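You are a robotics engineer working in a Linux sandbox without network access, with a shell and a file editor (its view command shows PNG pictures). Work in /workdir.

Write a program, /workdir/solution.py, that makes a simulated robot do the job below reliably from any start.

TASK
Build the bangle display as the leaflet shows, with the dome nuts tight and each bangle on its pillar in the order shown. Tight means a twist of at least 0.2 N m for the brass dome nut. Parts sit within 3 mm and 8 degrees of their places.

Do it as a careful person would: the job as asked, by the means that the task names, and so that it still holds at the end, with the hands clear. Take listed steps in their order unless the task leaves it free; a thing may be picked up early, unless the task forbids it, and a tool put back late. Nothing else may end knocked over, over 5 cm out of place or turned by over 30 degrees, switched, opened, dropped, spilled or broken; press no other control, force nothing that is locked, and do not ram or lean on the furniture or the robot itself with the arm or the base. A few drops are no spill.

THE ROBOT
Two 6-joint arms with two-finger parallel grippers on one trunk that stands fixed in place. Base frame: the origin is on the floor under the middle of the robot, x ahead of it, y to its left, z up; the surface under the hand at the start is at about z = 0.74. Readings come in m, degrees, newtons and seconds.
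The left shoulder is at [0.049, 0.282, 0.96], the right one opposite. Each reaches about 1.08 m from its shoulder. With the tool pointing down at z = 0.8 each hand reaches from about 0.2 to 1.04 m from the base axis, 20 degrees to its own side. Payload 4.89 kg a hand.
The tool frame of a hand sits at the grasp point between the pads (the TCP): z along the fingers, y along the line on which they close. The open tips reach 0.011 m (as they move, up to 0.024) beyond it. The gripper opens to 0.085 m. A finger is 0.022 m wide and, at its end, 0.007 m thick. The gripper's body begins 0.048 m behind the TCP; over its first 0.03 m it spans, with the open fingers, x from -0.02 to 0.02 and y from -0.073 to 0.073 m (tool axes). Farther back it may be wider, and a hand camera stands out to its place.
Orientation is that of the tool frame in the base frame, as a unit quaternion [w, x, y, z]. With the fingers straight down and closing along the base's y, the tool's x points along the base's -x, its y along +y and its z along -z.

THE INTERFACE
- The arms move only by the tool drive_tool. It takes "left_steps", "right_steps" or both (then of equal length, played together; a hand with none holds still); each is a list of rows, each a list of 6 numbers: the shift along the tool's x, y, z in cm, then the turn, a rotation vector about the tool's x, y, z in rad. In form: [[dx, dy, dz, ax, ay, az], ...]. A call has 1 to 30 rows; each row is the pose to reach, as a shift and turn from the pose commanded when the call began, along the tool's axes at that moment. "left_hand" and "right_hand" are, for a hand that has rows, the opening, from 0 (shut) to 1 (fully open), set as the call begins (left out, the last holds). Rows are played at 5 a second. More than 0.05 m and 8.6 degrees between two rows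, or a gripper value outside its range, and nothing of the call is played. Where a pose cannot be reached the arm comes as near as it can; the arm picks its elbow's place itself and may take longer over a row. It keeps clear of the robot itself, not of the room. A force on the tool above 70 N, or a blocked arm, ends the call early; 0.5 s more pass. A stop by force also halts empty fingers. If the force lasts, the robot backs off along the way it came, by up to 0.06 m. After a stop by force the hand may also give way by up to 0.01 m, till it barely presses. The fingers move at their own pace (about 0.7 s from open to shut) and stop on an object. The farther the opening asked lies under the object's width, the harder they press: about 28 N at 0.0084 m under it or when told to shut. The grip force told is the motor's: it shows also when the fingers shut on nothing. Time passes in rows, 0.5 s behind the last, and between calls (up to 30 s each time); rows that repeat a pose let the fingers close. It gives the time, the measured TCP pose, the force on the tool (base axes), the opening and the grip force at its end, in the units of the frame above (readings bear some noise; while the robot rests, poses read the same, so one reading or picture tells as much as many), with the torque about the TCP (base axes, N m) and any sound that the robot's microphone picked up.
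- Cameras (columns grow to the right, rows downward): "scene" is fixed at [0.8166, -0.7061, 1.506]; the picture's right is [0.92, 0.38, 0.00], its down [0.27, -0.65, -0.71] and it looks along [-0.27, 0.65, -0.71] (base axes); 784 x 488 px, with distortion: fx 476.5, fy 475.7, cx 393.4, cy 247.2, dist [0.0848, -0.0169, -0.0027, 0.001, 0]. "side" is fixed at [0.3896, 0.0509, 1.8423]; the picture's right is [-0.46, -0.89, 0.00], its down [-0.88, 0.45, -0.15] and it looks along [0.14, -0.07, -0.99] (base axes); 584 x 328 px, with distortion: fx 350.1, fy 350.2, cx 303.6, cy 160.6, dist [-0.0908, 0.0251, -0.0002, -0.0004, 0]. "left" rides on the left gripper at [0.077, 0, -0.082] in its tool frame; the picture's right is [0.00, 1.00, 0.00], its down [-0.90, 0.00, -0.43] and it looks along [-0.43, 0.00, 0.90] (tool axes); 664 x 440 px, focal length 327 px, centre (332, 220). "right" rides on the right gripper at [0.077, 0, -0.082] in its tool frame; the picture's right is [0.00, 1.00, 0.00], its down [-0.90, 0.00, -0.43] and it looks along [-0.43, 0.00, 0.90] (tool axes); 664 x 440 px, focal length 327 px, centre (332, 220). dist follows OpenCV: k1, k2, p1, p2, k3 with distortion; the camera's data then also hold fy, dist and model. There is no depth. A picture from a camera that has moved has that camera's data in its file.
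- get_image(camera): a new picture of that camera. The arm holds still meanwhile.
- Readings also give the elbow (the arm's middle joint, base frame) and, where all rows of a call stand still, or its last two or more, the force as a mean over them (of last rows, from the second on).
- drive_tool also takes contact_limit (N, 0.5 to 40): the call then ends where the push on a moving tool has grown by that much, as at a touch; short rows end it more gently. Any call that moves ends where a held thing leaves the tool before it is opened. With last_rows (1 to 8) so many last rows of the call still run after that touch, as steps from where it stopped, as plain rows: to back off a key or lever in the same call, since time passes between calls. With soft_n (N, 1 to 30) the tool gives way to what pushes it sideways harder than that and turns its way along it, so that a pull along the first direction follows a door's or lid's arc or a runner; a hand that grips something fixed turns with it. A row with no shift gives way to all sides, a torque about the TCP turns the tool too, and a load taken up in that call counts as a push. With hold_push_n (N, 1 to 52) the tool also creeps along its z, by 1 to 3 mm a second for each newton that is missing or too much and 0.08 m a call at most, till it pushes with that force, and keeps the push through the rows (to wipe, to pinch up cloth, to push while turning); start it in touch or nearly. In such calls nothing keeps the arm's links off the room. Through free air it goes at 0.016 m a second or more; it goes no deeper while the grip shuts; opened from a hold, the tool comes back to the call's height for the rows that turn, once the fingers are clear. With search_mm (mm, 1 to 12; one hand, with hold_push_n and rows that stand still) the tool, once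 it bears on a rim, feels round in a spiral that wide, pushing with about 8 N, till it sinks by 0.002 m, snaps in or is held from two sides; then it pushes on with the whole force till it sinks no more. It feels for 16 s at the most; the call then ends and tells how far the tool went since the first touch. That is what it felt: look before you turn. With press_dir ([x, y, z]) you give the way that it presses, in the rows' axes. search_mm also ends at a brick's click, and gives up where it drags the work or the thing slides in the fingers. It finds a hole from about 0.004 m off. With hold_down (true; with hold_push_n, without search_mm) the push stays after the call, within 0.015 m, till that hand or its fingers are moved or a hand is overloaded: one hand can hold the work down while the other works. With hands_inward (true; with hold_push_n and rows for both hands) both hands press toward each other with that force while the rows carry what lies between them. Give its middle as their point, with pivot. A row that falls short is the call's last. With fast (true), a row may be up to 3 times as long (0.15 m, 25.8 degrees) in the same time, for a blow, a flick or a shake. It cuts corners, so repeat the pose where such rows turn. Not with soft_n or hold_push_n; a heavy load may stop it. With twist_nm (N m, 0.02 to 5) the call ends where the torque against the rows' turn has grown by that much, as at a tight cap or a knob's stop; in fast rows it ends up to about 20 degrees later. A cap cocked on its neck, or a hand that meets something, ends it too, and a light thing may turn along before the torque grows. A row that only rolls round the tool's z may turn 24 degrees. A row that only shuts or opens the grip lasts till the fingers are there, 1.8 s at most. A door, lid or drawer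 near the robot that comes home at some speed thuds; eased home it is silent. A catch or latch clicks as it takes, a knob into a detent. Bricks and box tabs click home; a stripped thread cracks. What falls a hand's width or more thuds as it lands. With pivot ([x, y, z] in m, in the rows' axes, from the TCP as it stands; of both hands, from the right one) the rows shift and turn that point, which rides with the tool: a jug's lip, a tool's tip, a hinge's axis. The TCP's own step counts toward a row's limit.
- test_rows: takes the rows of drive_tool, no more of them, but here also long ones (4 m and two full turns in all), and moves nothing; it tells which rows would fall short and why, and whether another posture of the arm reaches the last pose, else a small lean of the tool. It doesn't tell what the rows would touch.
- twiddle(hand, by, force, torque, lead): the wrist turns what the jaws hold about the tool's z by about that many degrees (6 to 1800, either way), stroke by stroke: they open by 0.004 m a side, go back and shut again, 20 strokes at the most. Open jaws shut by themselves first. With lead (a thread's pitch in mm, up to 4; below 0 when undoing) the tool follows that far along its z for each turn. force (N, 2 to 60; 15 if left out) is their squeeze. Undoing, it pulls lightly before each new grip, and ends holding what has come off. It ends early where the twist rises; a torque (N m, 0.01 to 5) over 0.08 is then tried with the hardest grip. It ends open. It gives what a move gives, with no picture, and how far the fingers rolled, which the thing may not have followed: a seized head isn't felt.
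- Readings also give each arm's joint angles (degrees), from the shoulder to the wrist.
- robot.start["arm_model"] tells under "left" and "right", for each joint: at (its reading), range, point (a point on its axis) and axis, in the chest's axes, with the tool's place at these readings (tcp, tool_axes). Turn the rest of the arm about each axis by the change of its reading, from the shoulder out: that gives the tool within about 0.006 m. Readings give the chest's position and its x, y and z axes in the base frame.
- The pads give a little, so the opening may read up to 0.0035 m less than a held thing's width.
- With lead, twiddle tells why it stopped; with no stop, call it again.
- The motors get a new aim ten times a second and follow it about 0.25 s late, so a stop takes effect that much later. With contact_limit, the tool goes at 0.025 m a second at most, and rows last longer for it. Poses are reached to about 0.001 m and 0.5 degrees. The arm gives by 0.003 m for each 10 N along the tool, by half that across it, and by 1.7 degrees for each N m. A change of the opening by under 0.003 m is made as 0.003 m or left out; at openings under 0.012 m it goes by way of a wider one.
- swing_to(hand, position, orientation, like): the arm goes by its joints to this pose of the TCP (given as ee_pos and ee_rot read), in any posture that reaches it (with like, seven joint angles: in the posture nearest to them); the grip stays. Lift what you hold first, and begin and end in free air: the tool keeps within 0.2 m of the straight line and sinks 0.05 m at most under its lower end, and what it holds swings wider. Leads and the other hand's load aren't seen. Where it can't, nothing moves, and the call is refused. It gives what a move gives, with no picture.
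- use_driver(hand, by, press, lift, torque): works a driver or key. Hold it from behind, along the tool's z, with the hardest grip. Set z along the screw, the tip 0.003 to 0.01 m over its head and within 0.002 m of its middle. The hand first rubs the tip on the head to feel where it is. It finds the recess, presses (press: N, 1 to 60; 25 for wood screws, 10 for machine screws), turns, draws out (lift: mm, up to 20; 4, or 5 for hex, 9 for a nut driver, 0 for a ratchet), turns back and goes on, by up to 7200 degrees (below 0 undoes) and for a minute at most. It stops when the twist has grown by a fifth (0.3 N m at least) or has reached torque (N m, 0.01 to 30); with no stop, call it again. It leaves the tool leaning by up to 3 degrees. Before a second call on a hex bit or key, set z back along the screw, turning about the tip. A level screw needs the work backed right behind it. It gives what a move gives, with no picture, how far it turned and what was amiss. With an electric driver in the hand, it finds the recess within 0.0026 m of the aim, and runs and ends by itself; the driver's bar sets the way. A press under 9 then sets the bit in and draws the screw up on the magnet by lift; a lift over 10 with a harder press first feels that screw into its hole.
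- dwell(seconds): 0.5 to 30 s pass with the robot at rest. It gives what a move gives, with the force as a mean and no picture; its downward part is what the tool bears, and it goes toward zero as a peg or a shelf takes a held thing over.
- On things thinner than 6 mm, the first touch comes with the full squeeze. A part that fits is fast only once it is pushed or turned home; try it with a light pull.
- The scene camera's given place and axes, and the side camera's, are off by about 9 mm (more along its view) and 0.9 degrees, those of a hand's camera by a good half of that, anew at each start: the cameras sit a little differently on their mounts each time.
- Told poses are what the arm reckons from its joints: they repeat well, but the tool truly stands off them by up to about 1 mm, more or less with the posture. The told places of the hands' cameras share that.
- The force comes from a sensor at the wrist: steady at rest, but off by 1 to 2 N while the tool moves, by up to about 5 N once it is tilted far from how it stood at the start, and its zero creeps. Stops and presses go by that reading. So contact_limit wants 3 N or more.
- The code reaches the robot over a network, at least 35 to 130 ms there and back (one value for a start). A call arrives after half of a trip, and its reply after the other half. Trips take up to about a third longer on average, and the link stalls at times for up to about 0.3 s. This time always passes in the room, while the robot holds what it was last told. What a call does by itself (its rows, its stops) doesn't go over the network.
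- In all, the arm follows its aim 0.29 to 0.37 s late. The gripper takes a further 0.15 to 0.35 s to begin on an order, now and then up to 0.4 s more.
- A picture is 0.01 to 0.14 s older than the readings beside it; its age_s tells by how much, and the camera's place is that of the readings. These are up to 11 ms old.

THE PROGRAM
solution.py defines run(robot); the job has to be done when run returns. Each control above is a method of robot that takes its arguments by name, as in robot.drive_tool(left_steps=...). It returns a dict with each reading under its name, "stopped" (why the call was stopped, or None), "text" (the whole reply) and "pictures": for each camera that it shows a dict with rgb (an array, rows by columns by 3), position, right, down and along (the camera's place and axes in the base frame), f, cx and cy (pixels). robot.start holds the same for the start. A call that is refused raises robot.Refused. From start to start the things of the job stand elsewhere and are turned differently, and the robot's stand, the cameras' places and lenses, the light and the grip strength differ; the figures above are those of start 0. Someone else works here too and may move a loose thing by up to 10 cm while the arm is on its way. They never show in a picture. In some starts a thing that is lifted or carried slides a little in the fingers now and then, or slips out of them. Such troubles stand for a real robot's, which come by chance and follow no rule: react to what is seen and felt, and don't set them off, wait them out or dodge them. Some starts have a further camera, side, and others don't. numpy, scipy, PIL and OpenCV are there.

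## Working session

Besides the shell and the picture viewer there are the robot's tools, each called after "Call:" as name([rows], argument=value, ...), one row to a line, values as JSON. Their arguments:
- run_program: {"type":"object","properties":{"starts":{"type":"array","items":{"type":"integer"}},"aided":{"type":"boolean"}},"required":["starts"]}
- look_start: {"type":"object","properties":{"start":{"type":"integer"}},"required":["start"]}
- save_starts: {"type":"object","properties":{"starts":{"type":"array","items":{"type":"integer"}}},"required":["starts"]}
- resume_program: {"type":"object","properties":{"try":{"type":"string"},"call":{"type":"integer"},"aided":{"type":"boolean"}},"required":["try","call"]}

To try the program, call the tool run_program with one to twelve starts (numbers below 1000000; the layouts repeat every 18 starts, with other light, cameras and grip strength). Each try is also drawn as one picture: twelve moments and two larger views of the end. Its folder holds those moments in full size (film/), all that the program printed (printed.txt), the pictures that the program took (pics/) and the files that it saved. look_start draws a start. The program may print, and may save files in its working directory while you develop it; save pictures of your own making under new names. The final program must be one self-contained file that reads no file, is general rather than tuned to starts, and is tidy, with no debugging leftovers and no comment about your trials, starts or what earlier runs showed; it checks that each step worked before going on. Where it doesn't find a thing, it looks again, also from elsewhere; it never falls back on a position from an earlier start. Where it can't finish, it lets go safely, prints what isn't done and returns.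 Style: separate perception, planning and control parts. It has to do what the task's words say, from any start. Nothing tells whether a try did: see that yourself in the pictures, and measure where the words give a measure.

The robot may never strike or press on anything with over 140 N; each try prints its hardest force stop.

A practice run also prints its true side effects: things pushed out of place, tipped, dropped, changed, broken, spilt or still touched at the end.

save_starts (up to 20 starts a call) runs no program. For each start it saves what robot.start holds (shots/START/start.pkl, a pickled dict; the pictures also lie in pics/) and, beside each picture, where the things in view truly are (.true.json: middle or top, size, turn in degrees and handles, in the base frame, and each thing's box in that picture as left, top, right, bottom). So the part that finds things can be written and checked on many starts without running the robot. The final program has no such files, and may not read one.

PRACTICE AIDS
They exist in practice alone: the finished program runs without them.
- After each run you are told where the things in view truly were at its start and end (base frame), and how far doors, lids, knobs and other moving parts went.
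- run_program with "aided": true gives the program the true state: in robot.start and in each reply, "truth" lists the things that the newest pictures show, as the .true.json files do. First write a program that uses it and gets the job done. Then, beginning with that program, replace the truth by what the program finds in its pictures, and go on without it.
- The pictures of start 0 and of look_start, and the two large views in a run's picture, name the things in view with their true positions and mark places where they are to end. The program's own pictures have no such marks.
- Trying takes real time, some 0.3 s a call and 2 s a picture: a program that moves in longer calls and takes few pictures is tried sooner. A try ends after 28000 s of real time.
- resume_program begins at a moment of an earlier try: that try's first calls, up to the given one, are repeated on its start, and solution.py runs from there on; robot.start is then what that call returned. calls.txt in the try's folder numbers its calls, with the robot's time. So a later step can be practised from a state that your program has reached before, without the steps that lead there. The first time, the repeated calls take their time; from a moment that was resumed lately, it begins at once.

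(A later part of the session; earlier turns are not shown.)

View /tmp/v.png

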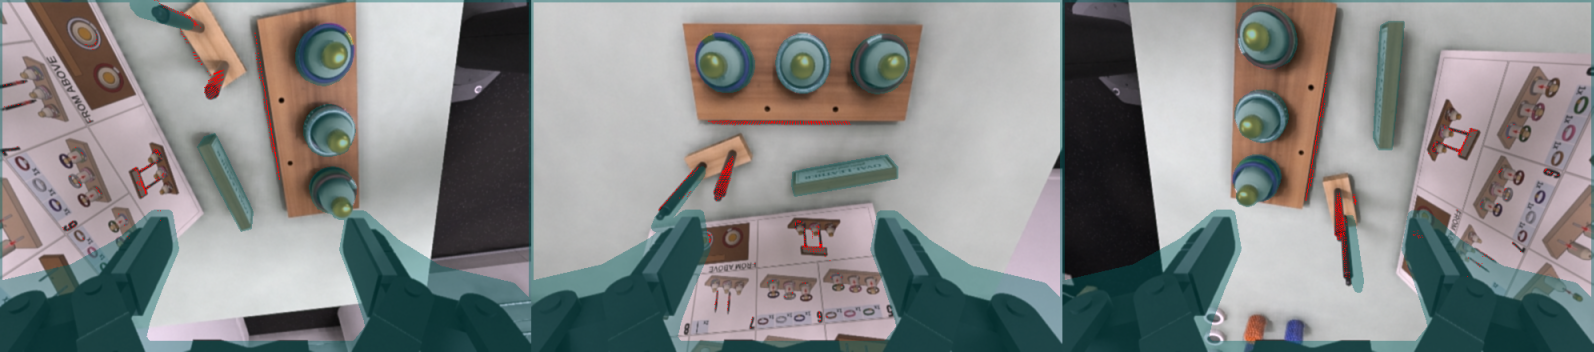

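```bash
cd /workdir; wc -l src/*.py; cat src/a_head.py src/b_shapes.py src/c_view.py
```

```text
   97 src/a_head.py
  103 src/b_shapes.py
   82 src/c_view.py
  161 src/d_fit.py
  237 src/e_find.py
  175 src/e_scene.py
  365 src/f_plan.py
  123 src/g_arm.py
  439 src/h_job.py
 1782 total
"""Builds the bangle display of the leaflet: pillars, dome nuts, bangles, posts and header sign.

The program has four parts: the known shapes, perception (hand cameras), planning (reach,
clearance, grasps, paths) and control (the arms and the steps of the job).
Lengths are in metres, angles in degrees, and a frame is a 4 x 4 matrix.
"""
import itertools
from dataclasses import dataclass, replace

import cv2
import numpy as np
from scipy.spatial.transform import Rotation

# =====================================================================================
# Geometry
# =====================================================================================

FINGERS_DOWN = np.diag([-1.0, 1.0, -1.0, 1.0])


def shift(x=0.0, y=0.0, z=0.0):
    frame = np.eye(4)
    frame[:3, 3] = x, y, z
    return frame


def turn(x=0.0, y=0.0, z=0.0):
    """The frame turned by a rotation vector."""
    frame = np.eye(4)
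    frame[:3, :3] = cv2.Rodrigues(np.radians([x, y, z]))[0]
    return frame


def standing(x, y, z, yaw=0.0):
    return shift(x, y, z) @ turn(z=yaw)


def inverse(frame):
    return np.linalg.inv(frame)


def moved(frame, points):
    return np.asarray(points) @ frame[:3, :3].T + frame[:3, 3]


def yaw_of(frame):
    return np.degrees(np.arctan2(frame[1, 0], frame[0, 0]))


def is_upright(frame):
    return frame[2, 2] > 0.7


def wrapped(angle, period=360.0):
    return (angle + period / 2) % period - period / 2


def heading(angle):
    return np.array([np.cos(np.radians(angle)), np.sin(np.radians(angle))])


def apart(a, b):
    """The level distance between the origins of two frames."""
    return np.linalg.norm(a[:2, 3] - b[:2, 3])


def tool_frame(pose):
    """A pose is [x, y, z, yaw, lean x, lean y]. The yaw is not wrapped, so it tells how far the
    wrist is wound; the lean is the way and the angle by which the fingers leave the vertical."""
    return shift(*pose[:3]) @ turn(pose[5], -pose[4]) @ turn(z=pose[3]) @ FINGERS_DOWN


def tool_pose(frame, near_yaw):
    along = frame[:3, 2]
    level = max(np.hypot(along[0], along[1]), 1e-9)
    lean = along[:2] / level * np.degrees(np.arctan2(level, -along[2]))
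    yaw = yaw_of(turn(-lean[1], lean[0]) @ frame @ FINGERS_DOWN)
    return np.r_[frame[:3, 3], near_yaw + wrapped(yaw - near_yaw), lean]


def raised(pose, height):
    return pose + [0, 0, height, 0, 0, 0]


def box(length, width, bottom, top):
    """Points along the long edges of a box."""
    return np.array([[x * length / 2, y * width / 2, z]
                     for x in np.linspace(-1, 1, 13) for y in (-1, 1) for z in (bottom, top)])


def lathe(profile, x=0.0, y=0.0, count=48):
    """Points [around, along the profile, xyz] of a profile of (radius, height) turned about z."""
    radius, height = np.array(profile, float).T
    angle = np.linspace(0, 2 * np.pi, count, endpoint=False)[:, None]
    return np.stack([x + radius * np.cos(angle), y + radius * np.sin(angle), height + 0 * angle], -1)


# =====================================================================================
# The parts, the leaflet's design and the hand
# =====================================================================================

TABLE_HEIGHT = 0.74


@dataclass(frozen=True, eq=False)
class Shape:
    """A thing in its own frame, whose origin lies in the middle of its underside.

    solids are convex pieces and marks are flat dark spots, both as point clouds; a hollow shape
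    is a ring. blocks are (x, y, half length, half width, rounding, top), the room that it takes.
    swell is by how many pixels blur makes it look larger: light things grow, dark ones shrink.
    middle is the height of its centre of mass, sway is about how far it may lean where it rests,
    and falls are its frames when it has toppled.
    """
    name: str
    solids: tuple
    blocks: tuple
    marks: tuple = ()
    hollow: bool = False
    swell: float = 0.0
    middle: float = 0.0
    sway: float = 0.001
    falls: tuple = ()


def round_block(radius, top, x=0.0, y=0.0):
    return (x, y, 0.0, 0.0, radius, top)


def toppled(radius, middle, height):
    """The frames of a round part that lies on its side, pointing any way, or stands on its head."""
    on_side = shift(z=radius) @ turn(y=90) @ shift(z=-middle)
    return (*(turn(z=yaw) @ on_side for yaw in range(0, 360, 20)), shift(z=height) @ turn(y=180))


BOARD_TOP = 0.022
STUD_TOP = BOARD_TOP + 0.076
STUDS = ((-0.1, -0.016), (0.0, -0.016), (0.1, -0.016))      # left to right, seen from the front
POST_HOLES = ((-0.05, 0.046), (0.05, 0.046))
PILLAR_HEIGHT = 0.062
NUT_HEIGHT = 0.022
NUT_PITCH = 0.00125
BANGLE_HEIGHT = 0.011
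BANGLE_RADIUS = 0.0308
CLASP_ARC = 30
SPIGOT = 0.014
POST_LENGTH = 0.163
HOLDER_HEIGHT = 0.020
LEAFLET_WIDTH, LEAFLET_DEPTH, LEAFLET_HEIGHT = 0.43, 0.167, 0.267

BASE = Shape("base", (box(0.31, 0.125, 0.002, BOARD_TOP),),
             ((0, 0, 0.155, 0.0625, 0, BOARD_TOP), *(round_block(0.004, STUD_TOP, *s) for s in STUDS)),
             tuple(lathe([(0.00425, BOARD_TOP)], *hole) for hole in POST_HOLES))
PILLAR = Shape("pillar", (lathe([(0.025, 0), (0.025, 0.045), (0.016, PILLAR_HEIGHT)]),),
               (round_block(0.025, 0.048), round_block(0.021, PILLAR_HEIGHT)),
               (lathe([(0.0045, PILLAR_HEIGHT)]),),
               swell=0.35, middle=0.028, falls=toppled(0.025, 0.028, PILLAR_HEIGHT))
NUT = Shape("dome nut", (lathe([(0.0138, 0)] + [(0.0138 * c, 0.0125 + 0.0095 * s)
                                                for c, s in map(heading, range(0, 91, 15))]),),
            (round_block(0.014, NUT_HEIGHT),), swell=-0.1, middle=0.009, falls=toppled(0.0138, 0.009, NUT_HEIGHT))
BANGLE = Shape("bangle", (lathe([(BANGLE_RADIUS + 0.0032 * c, 0.0055 + 0.0055 * s)
                                 for c, s in map(heading, range(0, 360, 20))], count=72),),
               (round_block(0.035, BANGLE_HEIGHT),), hollow=True, swell=0.25)
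POST = Shape("post", (lathe([(0.007, SPIGOT), (0.007, POST_LENGTH - SPIGOT)]),
                      lathe([(0.003, 0), (0.0039, 0.0012), (0.0039, POST_LENGTH - 0.0012), (0.003, POST_LENGTH)])),
             (round_block(0.007, POST_LENGTH),), swell=-0.35, middle=POST_LENGTH / 2, sway=3.0)
SIGN = Shape("header sign", (box(0.16, 0.018, 0, 0.05),), ((0, 0, 0.08, 0.009, 0, 0.05),), swell=-0.3)
HOLDER = Shape("post holder", (box(0.1, 0.036, 0, HOLDER_HEIGHT),), ((0, 0, 0.05, 0.018, 0, HOLDER_HEIGHT),))
LEAFLET = Shape("leaflet",
                (np.array([[x * LEAFLET_WIDTH / 2, u * LEAFLET_DEPTH, u * LEAFLET_HEIGHT]
                           for x in (-1, 1) for u in (0, 1)]),),
                tuple((0, u * LEAFLET_DEPTH + 0.15, LEAFLET_WIDTH / 2, 0.15, 0, (u + 0.05) * LEAFLET_HEIGHT)
                      for u in np.linspace(0, 1, 13)))
WALL = Shape("wall", (), ((0, 0.28, 1.5, 0.1, 0, 1.5),))          # in a frame at the leaflet's foot

# The leaflet's bangles, bottom layer first and left to right, and where each layer's clasps point.
LAYERS = (("black", "brown", "blue"), ("tan", "pink", "green"), ("red", "silver", "purple"))
CLASP_YAWS = (-115.0, -90.0, -65.0)
TIGHT = 0.2                     # N m

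FULL_OPENING = 0.085
PALM = -0.048
CAMERA_MOUNT = shift(0.077, 0, -0.082) @ turn(y=-25.5) @ turn(z=90)


def fingertip(opening):
    """How far the tips reach beyond the tool centre; the fingers swing on parallel links."""
    return np.sqrt(0.0575 ** 2 - (0.037 - (FULL_OPENING - opening) / 2) ** 2) - 0.033


def finger_sections(opening):
    """Cross-sections [finger, station, corner, xyz] of both fingers, from the tips to the body."""
    tip, pad = fingertip(opening), opening / 2
    stations = [(tip, pad, pad + 0.007, 0.011), (tip - 0.02, pad, pad + 0.013, 0.011),
                (tip - 0.037, pad, pad + 0.020, 0.0135), (tip - 0.05, pad, pad + 0.031, 0.02),
                (-0.065, 0.3 * pad, 0.063 + 0.24 * pad, 0.02)]
    return np.array([[[[-x, side * inner, z], [x, side * inner, z], [x, side * outer, z], [-x, side * outer, z]]
                      for z, inner, outer, x in stations] for side in (-1, 1)])


# =====================================================================================
# Perception: pictures
# =====================================================================================

def table_colour(rgb, free):
    """The table is the greenest pale surface that fills a good share of any picture."""
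    pixels = rgb[::4, ::4][free[::4, ::4]] + 1.0
    tint = np.log(pixels[:, [0, 2]] / pixels[:, [1]])
    pale = (pixels[:, 1] > 70) & (np.abs(tint).max(1) < 0.35)
    if pale.sum() < 50:
        return np.array([175.0, 195.0, 175.0])
    pixels, greenness = pixels[pale], tint[pale].sum(1)
    return np.median(pixels[np.abs(greenness - np.percentile(greenness, 12)) < 0.06], 0)


class Eye:
    """Where a hand's camera truly sits on its tool, and the datum, which corrects the arm's told
    poses so that the table lies at TABLE_HEIGHT."""

    def __init__(self):
        self.mount = CAMERA_MOUNT
        self.datum = np.eye(4)


class View:
    """One picture of a hand camera. Its tones are (lightness, red, blue) as logarithms of ratios
    to the table's colour, so the table is zero whatever the light and the colour cast."""

    def __init__(self, picture, eye, opening):
        told = shift(*picture["position"])
        axes = np.stack([picture["right"], picture["down"], picture["along"]], 1)
        told[:3, :3] = Rotation.from_matrix(axes).as_matrix()
        self.picture, self.eye, self.opening = picture, eye, opening
        self.tool = eye.datum @ told @ inverse(CAMERA_MOUNT)
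        self.focal = picture["f"]
        self.centre = np.array([picture["cx"], picture["cy"]]) - 0.5
        rgb = cv2.GaussianBlur(np.asarray(picture["rgb"], np.float32), (0, 0), 0.7)
        self.free = np.zeros(rgb.shape[:2], np.uint8)
        self.free[3:-14, 3:-3] = 1
        for finger in finger_sections(opening):
            for piece in zip(finger, finger[1:]):
                self.hide(moved(self.tool, np.vstack(piece)))
        table = table_colour(rgb, self.free > 0)
        self.image = rgb * np.float32(190 / table)
        logs = np.log((self.image + 8) / 198)
        self.tones = np.dstack([logs[..., 1], logs[..., 0] - logs[..., 1], logs[..., 2] - logs[..., 1]])

    def afresh(self):
        """The same picture by what is now known of the eye, with nothing but the fingers hidden."""
        return View(self.picture, self.eye, self.opening)

    @property
    def camera(self):
        return self.tool @ self.eye.mount

    def pixels(self, points_in_camera):
        depth = np.maximum(points_in_camera[..., 2:], 0.005)
        return self.centre + self.focal * points_in_camera[..., :2] / depth

    def project(self, points):
        return self.pixels(moved(inverse(self.camera), points))

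    def hide(self, points, margin=4):
        """Leaves out the pixels covered by a convex cloud of points."""
        hull = cv2.convexHull(np.int32(np.round(self.project(points.reshape(-1, 3)))))
        cv2.fillConvexPoly(self.free, hull, 0)
        cv2.polylines(self.free, [hull], True, 0, 2 * margin)

    def shows(self, pixels):
        return sample(self.free, pixels, cv2.INTER_NEAREST) > 0

    def tones_at(self, points):
        """The tones at points of the room, and whether each is in sight."""
        pixels = self.project(points)
        return sample(self.tones, pixels), self.shows(pixels)


def sample(image, pixels, method=cv2.INTER_LINEAR):
    grid = np.float32(pixels).reshape(-1, pixels.shape[-2], 2)
    return cv2.remap(image, grid, None, method).reshape(pixels.shape[:-1] + image.shape[2:])
```

```bash
cd /workdir; cat src/d_fit.py src/e_find.py
```

```text
# =====================================================================================
# Perception: fitting a known outline to the edges in pictures
# =====================================================================================

def hull_outline(cloud, view, to_camera, gap=3.0):
    """Points along the rim of a convex cloud as the view sees it, their normals, and the rim."""
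    cloud = cloud.reshape(-1, 3)
    cloud = cloud[moved(to_camera, cloud)[:, 2] > 0.02]
    if len(cloud) < 3:
        return np.zeros((0, 3)), np.zeros((0, 2)), None
    pixels = np.float32(view.pixels(moved(to_camera, cloud)))
    first = cv2.convexHull(pixels, returnPoints=False)[:, 0]
    second = np.roll(first, -1)
    sides = pixels[second] - pixels[first]
    lengths = np.linalg.norm(sides, axis=1) + 1e-9
    run = np.r_[0, np.cumsum(lengths)]
    spots = np.arange(gap / 2, run[-1], gap)
    side = np.searchsorted(run, spots) - 1
    share = ((spots - run[side]) / lengths[side])[:, None]
    points = cloud[first[side]] * (1 - share) + cloud[second[side]] * share
    return points, sides[side][:, ::-1] * [1, -1] / lengths[side, None], pixels[first]


def bore_outline(ring, view, to_camera):
    """Points along the inner rim of a ring, and their normals."""
    pixels = view.pixels(moved(to_camera, ring))
    middle = pixels.mean(1)
    along = np.roll(middle, -1, 0) - np.roll(middle, 1, 0)
    normals = along[:, ::-1] * [1, -1] / (np.linalg.norm(along, axis=1, keepdims=True) + 1e-9)
    normals *= np.sign(np.sum(normals * (middle.mean(0) - middle)))
    innermost = np.einsum("apk,ak->ap", pixels, normals).argmax(1)
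    return ring[np.arange(len(ring)), innermost], normals


def outline(shape, view, to_camera):
    """The points of a shape where the view should show an edge, and the edges' normals."""
    hulls = [hull_outline(cloud, view, to_camera) for cloud in shape.solids]
    pieces = [hull_outline(mark, view, to_camera, gap=1.5)[:2] for mark in shape.marks]
    for points, normals, rim in hulls:
        keep = np.ones(len(points), bool)
        for other in (h[2] for h in hulls if h[2] is not rim and h[2] is not None):
            keep &= np.array([cv2.pointPolygonTest(other, tuple(p), True) < -1
                              for p in view.pixels(moved(to_camera, points))], bool)
        pieces.append((points[keep], normals[keep]))
    if shape.hollow:
        pieces.append(bore_outline(shape.solids[0], view, to_camera))
    return np.vstack([p for p, _ in pieces]), np.vstack([n for _, n in pieces])


def nearest_edges(view, pixels, normals, reach):
    """How far along its normal each pixel lies from a clear edge, and whether there is one."""
    steps = np.arange(-reach - 1, reach + 1.01, 0.5)
    profiles = sample(view.image, pixels[:, None] + normals[:, None] * steps[:, None], cv2.INTER_CUBIC)
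    slope = np.linalg.norm(profiles[:, 2:] - profiles[:, :-2], axis=2)
    steps = steps[1:-1]
    best = np.argmax((np.sqrt(slope) * np.exp(-0.5 * (steps / reach) ** 2))[:, 1:-1]
                     * ((slope[:, 1:-1] >= slope[:, :-2]) & (slope[:, 1:-1] >= slope[:, 2:])), 1) + 1
    before, peak, after = (slope[np.arange(len(best)), best + k] for k in (-1, 0, 1))
    offset = steps[best] + 0.25 * (before - after) / np.minimum(before - 2 * peak + after, -1e-6)
    return offset, (peak >= before) & (peak >= after) & (peak > 3.5)


@dataclass
class Fit:
    """support is the share of the visible outline that lies on an edge, seen its length."""
    values: np.ndarray
    support: float
    seen: int
    frame: np.ndarray = None


def best_of(first, others):
    """The fit with most support; the others must be clearly better than the first."""
    def merit(fit):
        return fit.support * min(fit.seen / max(first.seen, 1), 1) ** 0.5 + 0.06 * (fit is first)

    return max([first, *others], key=merit)


def fit_outline(shape, views, to_camera, spread, reaches=(8, 4, 2, 2), start=None):
    """Finds the values that lay the shape's outline on the pictures' edges.

    to_camera(view, values) is the shape's frame in a view's camera. The values are expected
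    within spread of zero. One more value, a change of the shape's swell, is fitted too.
    """
    spread = np.r_[spread, 0.15]
    values = np.zeros(len(spread)) if start is None else np.r_[start, 0.0]

    def misses(values):
        return shape.swell + values[-1] + np.concatenate([
            np.sum((view.pixels(moved(to_camera(view, values[:-1]), points)) - edges) * normals, 1)
            for view, points, normals, edges in matches])

    for reach in reaches:
        matches, seen = [], 0
        for view in views:
            frame = to_camera(view, values[:-1])
            points, normals = outline(shape, view, frame)
            pixels = view.pixels(moved(frame, points))
            keep = view.shows(pixels) if len(points) else np.zeros(0, bool)
            if keep.any():
                offset, found = nearest_edges(view, pixels[keep], normals[keep], reach)
                edges = pixels[keep] + normals[keep] * offset[:, None]
                matches.append((view, points[keep][found], normals[keep][found], edges[found]))
                seen += keep.sum()
        if sum(len(match[1]) for match in matches) < 12:
            return Fit(values[:-1], 0.0, seen)
        miss = misses(values)
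        slopes = np.stack([(misses(values + step) - miss) * 100 for step in np.diag(spread / 100)], 1)
        change = np.zeros(len(spread))
        for softness in np.geomspace(reach, reach / 5, 8):
            weighted = slopes / (1 + ((miss + slopes @ change) / softness) ** 2)[:, None]
            change = -np.linalg.solve(weighted.T @ slopes + np.eye(len(spread)),
                                      weighted.T @ miss + values / spread)
        values = values + change * spread
    return Fit(values[:-1], np.sum(np.abs(misses(values)) < 0.9) / seen, seen)


def refine_standing(shape, views, guess, lift=1e-5, reaches=(8, 4, 2, 2)):
    """Fits a resting thing near a guessed frame; lift is how unsure its height is."""
    def frame(values):
        return pivot @ standing(*values[:4]) @ turn(*values[4:]) @ inverse(pivot) @ guess

    pivot = shift(*moved(guess, [0, 0, shape.middle]))
    spin = 10.0 if not is_upright(guess) else 1e-3 if shape.solids[0].ndim == 3 else 3.0
    fit = fit_outline(shape, views, lambda view, values: inverse(view.camera) @ frame(values),
                      [0.004, 0.004, lift, spin, shape.sway, shape.sway], reaches)
    fit.frame = frame(fit.values)
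    return fit


def seek_standing(shape, views, guess, lift=1e-5, step=0.004):
    """Like refine_standing, but tries all round the guess, as inner edges can mislead a fit."""
    first = refine_standing(shape, views, guess, lift)
    if first.support > 0.9:
        return first
    return best_of(first, [refine_standing(shape, views, shift(*step * heading(angle)) @ guess, lift, (4, 2, 2))
                           for angle in range(0, 360, 45)])


def calibrate(eye, views, base):
    """Fits the camera's place on its tool together with the base that all the views show."""
    def mount(values):
        return CAMERA_MOUNT @ shift(*values[:3]) @ turn(*values[3:6])

    def frame(values):
        return base @ standing(values[6], values[7], 0, values[8])

    def fit_from(start, reaches):
        eye.mount = mount(start)
        return fit_outline(BASE, [view.afresh() for view in views],
                           lambda view, values: inverse(view.tool @ mount(values)) @ frame(values),
                           [0.003, 0.003, 0.007, 0.5, 0.5, 0.5, 0.01, 0.01, 3], reaches, start)

    rough = fit_from(np.zeros(9), (24, 14, 8, 4, 2, 2)).values
    fit = max((fit_from(rough + np.r_[x, y, np.zeros(7)], (8, 4, 2, 2))
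               for x, y in ((0, 0), (0.003, 0), (-0.003, 0), (0, 0.003), (0, -0.003))), key=lambda fit: fit.support)
    eye.mount, fit.frame = mount(fit.values), frame(fit.values)
    return fit


# =====================================================================================
# Perception: finding things on the table
# =====================================================================================

# Tones of the materials as (lightness, red, blue) and the spread of their hue.
COLOURS = {
    "table": (-0.1, 0.0, 0.0, 0.04), "wood": (-0.42, 0.33, -0.27, 0.10), "cream": (-0.05, 0.10, 0.01, 0.035),
    "brass": (-0.35, 0.3, -1.0, 0.33), "black": (-1.35, 0.06, 0.0, 0.12), "tan": (-0.45, 0.35, -0.34, 0.12),
    "red": (-1.02, 0.89, 0.06, 0.25), "brown": (-0.9, 0.30, -0.12, 0.10), "pink": (-0.36, 0.44, 0.24, 0.14),
    "silver": (-0.1, 0.05, 0.11, 0.045), "blue": (-0.84, -0.19, 0.65, 0.22),
    "green": (-0.42, -0.39, -0.51, 0.2), "purple": (-0.95, 0.47, 0.72, 0.22),
}
BANGLE_COLOURS = [colour for layer in LAYERS for colour in layer]
WORK_AREA = ((0.3, -0.75), (1.2, 0.75))


def likeness(tones, colour):
    """From 0 to 1, how well the tones go with a colour; "any" is all that isn't the table."""
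    if colour == "any":
        return 1 - likeness(tones * np.float32([0.6, 1, 1]), "table")
    light, red, blue, spread = COLOURS[colour]
    hue = ((tones[..., 1] - red) ** 2 + (tones[..., 2] - blue) ** 2) / spread ** 2
    return np.exp(-0.5 * (hue + ((tones[..., 0] - light) / 0.5) ** 2))


@dataclass(frozen=True)
class Pattern:
    """What a thing looks like from above at some heights: a rounded box, or a ring, of one colour,
    which stands out from what is around it by at least contrast."""
    colour: str
    contrast: float
    heights: tuple
    half_length: float = 0.0
    half_width: float = 0.0
    radius: float = 0.0
    step: float = 0.002
    yaws: tuple = (0.0,)


PATTERNS = {
    BASE: Pattern("wood", 0.55, (BOARD_TOP,), 0.155, 0.0625, step=0.004, yaws=tuple(range(-180, 0, 3))),
    PILLAR: Pattern("cream", 0.38, (0.02, 0.04), radius=0.025),
    NUT: Pattern("brass", 0.45, (0.012,), radius=0.0135),
    BANGLE: Pattern("any", 0.36, (0.007,), radius=BANGLE_RADIUS),
    POST: Pattern("black", 0.28, tuple(np.linspace(0.025, 0.16, 7)), radius=0.007),
    SIGN: Pattern("wood", 0.55, (0.05,), 0.08, 0.009, yaws=tuple(range(-180, 0, 4))),
    LEAFLET: Pattern("any", 0.5, (0.0,), LEAFLET_WIDTH / 2, 0.02, step=0.004, yaws=tuple(range(-120, -59, 2))),
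}


def level_grid(area, step):
    (x0, y0), (x1, y1) = area
    return np.stack(np.meshgrid(np.arange(x0, x1, step), np.arange(y0, y1, step), indexing="ij"), -1)


def level_map(views, grid, z, colour):
    """The colour's likeness over a level grid, averaged over the views, and where any view sees."""
    points = np.dstack([grid, np.full(grid.shape[:2], z)])
    total, weight = np.zeros((2,) + grid.shape[:2], np.float32)
    for view in views:
        tones, shown = view.tones_at(points)
        rays = np.float32(points - view.camera[:3, 3])
        steepness = shown * rays[..., 2] ** 2 / np.sum(rays ** 2, -1)
        total += steepness ** 3 * likeness(tones, colour)
        weight += steepness ** 3
    return total / np.maximum(weight, 1e-6), np.float32(weight > 0.02)


def pattern_masks(shape, yaw):
    """The cells that a thing covers, and a band of cells around it."""
    pattern = PATTERNS[shape]
    half = int((np.hypot(pattern.half_length, 2 * pattern.half_width) + pattern.radius) / pattern.step) + 7
    cells = np.stack(np.mgrid[-half:half + 1, -half:half + 1], -1) * pattern.step
    x, y = cells @ heading(yaw), cells @ heading(yaw + 90)
    if shape is LEAFLET:
        y = y - pattern.half_width
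    distance = np.hypot(np.maximum(np.abs(x) - pattern.half_length, 0),
                        np.maximum(np.abs(y) - pattern.half_width, 0)) - pattern.radius
    if shape.hollow:
        distance = np.abs(distance) - 0.003
    band = (distance > 1.5 * pattern.step) & (distance < 5.5 * pattern.step)
    if shape is LEAFLET:
        return np.float32(distance <= 0), np.float32(band & (y < 0)) * np.float32(1 + 4 * (y > -pattern.half_width))
    return np.float32(distance <= 0), np.float32(band)


def floor_heights(grid, base):
    """What a thing would stand on at each cell: the table, or the board of a base at this frame."""
    floor = np.full(grid.shape[:2], TABLE_HEIGHT)
    if base is not None:
        inside = np.abs((grid - base[:2, 3]) @ base[:2, :2]) < BASE.blocks[0][2:4]
        floor += BOARD_TOP * inside.all(-1)
    return floor


def candidates(shape, views, area, colour=None, base=None, count=6, strictness=1.0):
    """The frames where a thing's pattern stands out most, the best first."""
    pattern = PATTERNS[shape]
    grid = level_grid(area, pattern.step)
    floor = floor_heights(grid, base)
    maps = [level_map(views, grid, floor + height, colour or pattern.colour) for height in pattern.heights]
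    value, seen = np.mean([v * s for v, s in maps], 0), np.mean([s for _, s in maps], 0)

    def mean_under(mask):
        share = cv2.filter2D(seen, -1, mask / mask.sum(), borderType=cv2.BORDER_CONSTANT)
        total = cv2.filter2D(value, -1, mask / mask.sum(), borderType=cv2.BORDER_CONSTANT)
        return total / np.maximum(share, 0.01), share

    contrasts = []
    for yaw in pattern.yaws:
        (inside, share), (around, share_around) = map(mean_under, pattern_masks(shape, yaw))
        contrasts.append((inside - around) * np.minimum(np.minimum(share, share_around) / 0.7, 1))
    contrast, best_yaw = np.max(contrasts, 0), np.argmax(contrasts, 0)
    found = []
    for _ in range(count):
        cell = np.unravel_index(contrast.argmax(), contrast.shape)
        if contrast[cell] < strictness * pattern.contrast:
            break
        found.append(standing(*grid[cell], floor[cell], pattern.yaws[best_yaw[cell]]))
        span = max(2 * pattern.radius, pattern.half_length, 0.03)
        contrast[np.linalg.norm(grid - grid[cell], axis=-1) < span] = 0
    return found


def area_around(frame, reach_x, reach_y=None):
    half = np.array([reach_x, reach_y or reach_x])
    return frame[:2, 3] - half, frame[:2, 3] + half


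def find_base(views):
    """The base's frame, with the post holes on its +y side, or None."""
    def hole_lightness(frame):
        holes = moved(frame, [[*hole, BOARD_TOP] for hole in POST_HOLES])
        return np.mean([t[0] for view in views for t, shown in zip(*view.tones_at(holes)) if shown] or [0])

    for guess in candidates(BASE, views, WORK_AREA, count=1):
        return min((refine_standing(BASE, views, guess @ turn(z=spin), reaches=(14, 8, 4, 2)).frame
                    for spin in (0, 180)), key=hole_lightness)
    return None


def black_cloud(views, area, step=0.004):
    """The points over an area that look black in the views, of which at least two must show them."""
    grid, cloud = level_grid(area, step), []
    for z in TABLE_HEIGHT + np.arange(0.005, POST_LENGTH + BOARD_TOP, step):
        points = np.dstack([grid, np.full(grid.shape[:2], z)])
        tones, shown = map(np.array, zip(*(view.tones_at(points) for view in views)))
        doubt = np.sum(-np.log(likeness(tones, "black") + 0.02) * shown, 0) / np.maximum(shown.sum(0), 1)
        cloud.append(points[(doubt < 0.8) & (shown.sum(0) > 1)])
    return np.vstack(cloud)


def find_rods(views, area):
    """Yields the frames of what may be posts, however they stand, lean or lie, the clearest first."""
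    def on_rod(a, b, radius):
        offsets, axis = cloud - (a + b) / 2, (b - a) / np.linalg.norm(b - a)
        return (np.linalg.norm(np.cross(offsets, axis), axis=1) < radius) & (np.abs(offsets @ axis) < 0.11)

    cloud, chance = black_cloud(views, area), np.random.default_rng(0)
    while len(cloud) > 100:
        pairs = [(a, b) for a, b in chance.choice(cloud, (4000, 2)) if 0.07 < np.linalg.norm(b - a) < POST_LENGTH]
        best = max(pairs[:400], key=lambda pair: on_rod(*pair, 0.006).sum(), default=None)
        if best is None or on_rod(*best, 0.006).sum() < 100:
            return
        rod = cloud[on_rod(*best, 0.011)]
        axis = np.linalg.eigh(np.cov(rod.T))[1][:, -1]
        x, y, z = axis = axis * np.copysign(1, axis[2])
        middle = rod.mean(0) + axis * np.percentile((rod - rod.mean(0)) @ axis, (1, 99)).mean()
        yield standing(*middle, np.degrees(np.arctan2(y, x))) @ turn(y=np.degrees(np.arccos(z))) @ shift(z=-POST.middle)
        cloud = cloud[~on_rod(*best, 0.015)]


def bangle_tones(view, frame):
    """The tones [degree, outside to inside] of a bangle's upper side, and where it is in sight."""
    upper_side = [(BANGLE_RADIUS + 0.0032 * c, 0.0055 + 0.0055 * s) for c, s in map(heading, range(30, 151, 15))]
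    return view.tones_at(moved(frame, lathe(upper_side, count=360)))


def crest(tones, shown):
    """The tones along the very top of a bangle, and where it is in sight."""
    return tones[:, 3:6].mean(1), shown[:, 3:6].all(1)


def clasp_match(tones, shown):
    """Degree by degree, how well the middle of a clasp would fit there: its hue is not the band's,
    and at both of its ends the look changes at once, which shade and gleam don't bring about."""
    top, in_sight = crest(tones, shown)
    off = np.linalg.norm(top[:, 1:] - np.median(top[in_sight, 1:], 0), axis=1)
    oddness = in_sight * (np.minimum(off / np.percentile(off[in_sight], 96), 1) - 0.5)
    arcs = np.abs(wrapped(np.arange(360) - np.arange(360)[:, None])) <= CLASP_ARC // 2
    steps = sum(np.roll(tones, -k, 0) - np.roll(tones, k, 0) for k in range(1, 5)) * [0.3, 1, 1]
    shown = shown & np.roll(shown, 4, 0) & np.roll(shown, -4, 0)
    change = np.sum(np.linalg.norm(steps, axis=2) * shown, 1) / np.maximum(shown.sum(1), 1)
    ends = np.sqrt(np.roll(change, CLASP_ARC // 2) * np.roll(change, -CLASP_ARC // 2))
    return 0.6 * arcs @ oddness / CLASP_ARC + 0.7 * ends / max(ends.max(), 1e-6)


def clasp_turn(views, frame, within=180):
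    """By how much a bangle's clasp lies off the frame's x, or 0 if none shows within that angle."""
    sights = [bangle_tones(view, frame) for view in views]
    matches = [clasp_match(*sight) for sight in sights if crest(*sight)[1].mean() > 0.3]
    turns = np.arange(-within, within)
    match = np.mean(matches or np.zeros((1, 360)), 0)[turns]
    return float(turns[match.argmax()]) if match.max() > 0.5 else 0.0


def fit_in_hand(shape, view, expected, grip_point):
    """A held thing's frame in the tool's frame. Between the pads it can only slide and pitch; one
    picture hardly tells the two apart, so the smallest change that explains it is taken."""
    def fit_from(start, x, z, pitch, pitch_spread):
        pivot = shift(*moved(start, grip_point))

        def frame(values):
            change = shift(*values[:3] + [x, 0, z]) @ turn(*values[3:] + [0, pitch, 0])
            return pivot @ change @ inverse(pivot) @ start

        fit = fit_outline(shape, [view], lambda _, values: inverse(view.eye.mount) @ frame(values),
                          [0.003, 0.0005, 0.003, 0.4, pitch_spread, 0.4])
        fit.frame = frame(fit.values)
        return fit

    def grid(start, xs_mm, zs_mm, pitches=(0,), pitch_spread=0.3):
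        return [fit_from(start, x / 1000, z / 1000, pitch, pitch_spread)
                for x, z, pitch in itertools.product(xs_mm, zs_mm, pitches)]

    best = fit_from(expected, 0, 0, 0, 0.3)
    if best.support < 0.9:
        best = best_of(best, grid(expected, [0], [0], (-3, 0, 3), 3))
    if best.support < 0.7:
        best = best_of(best, grid(expected, range(-12, 13, 4), range(-20, 17, 4)))
    if best.support < 0.7:
        best = best_of(best, grid(expected, range(-10, 11, 5), range(-15, 11, 5), range(-32, 33, 8), 4))
    if best.support < 0.9:
        best = best_of(best, grid(best.frame, (-3, 0, 3), (-1.5, 1.5)))
    return best
```

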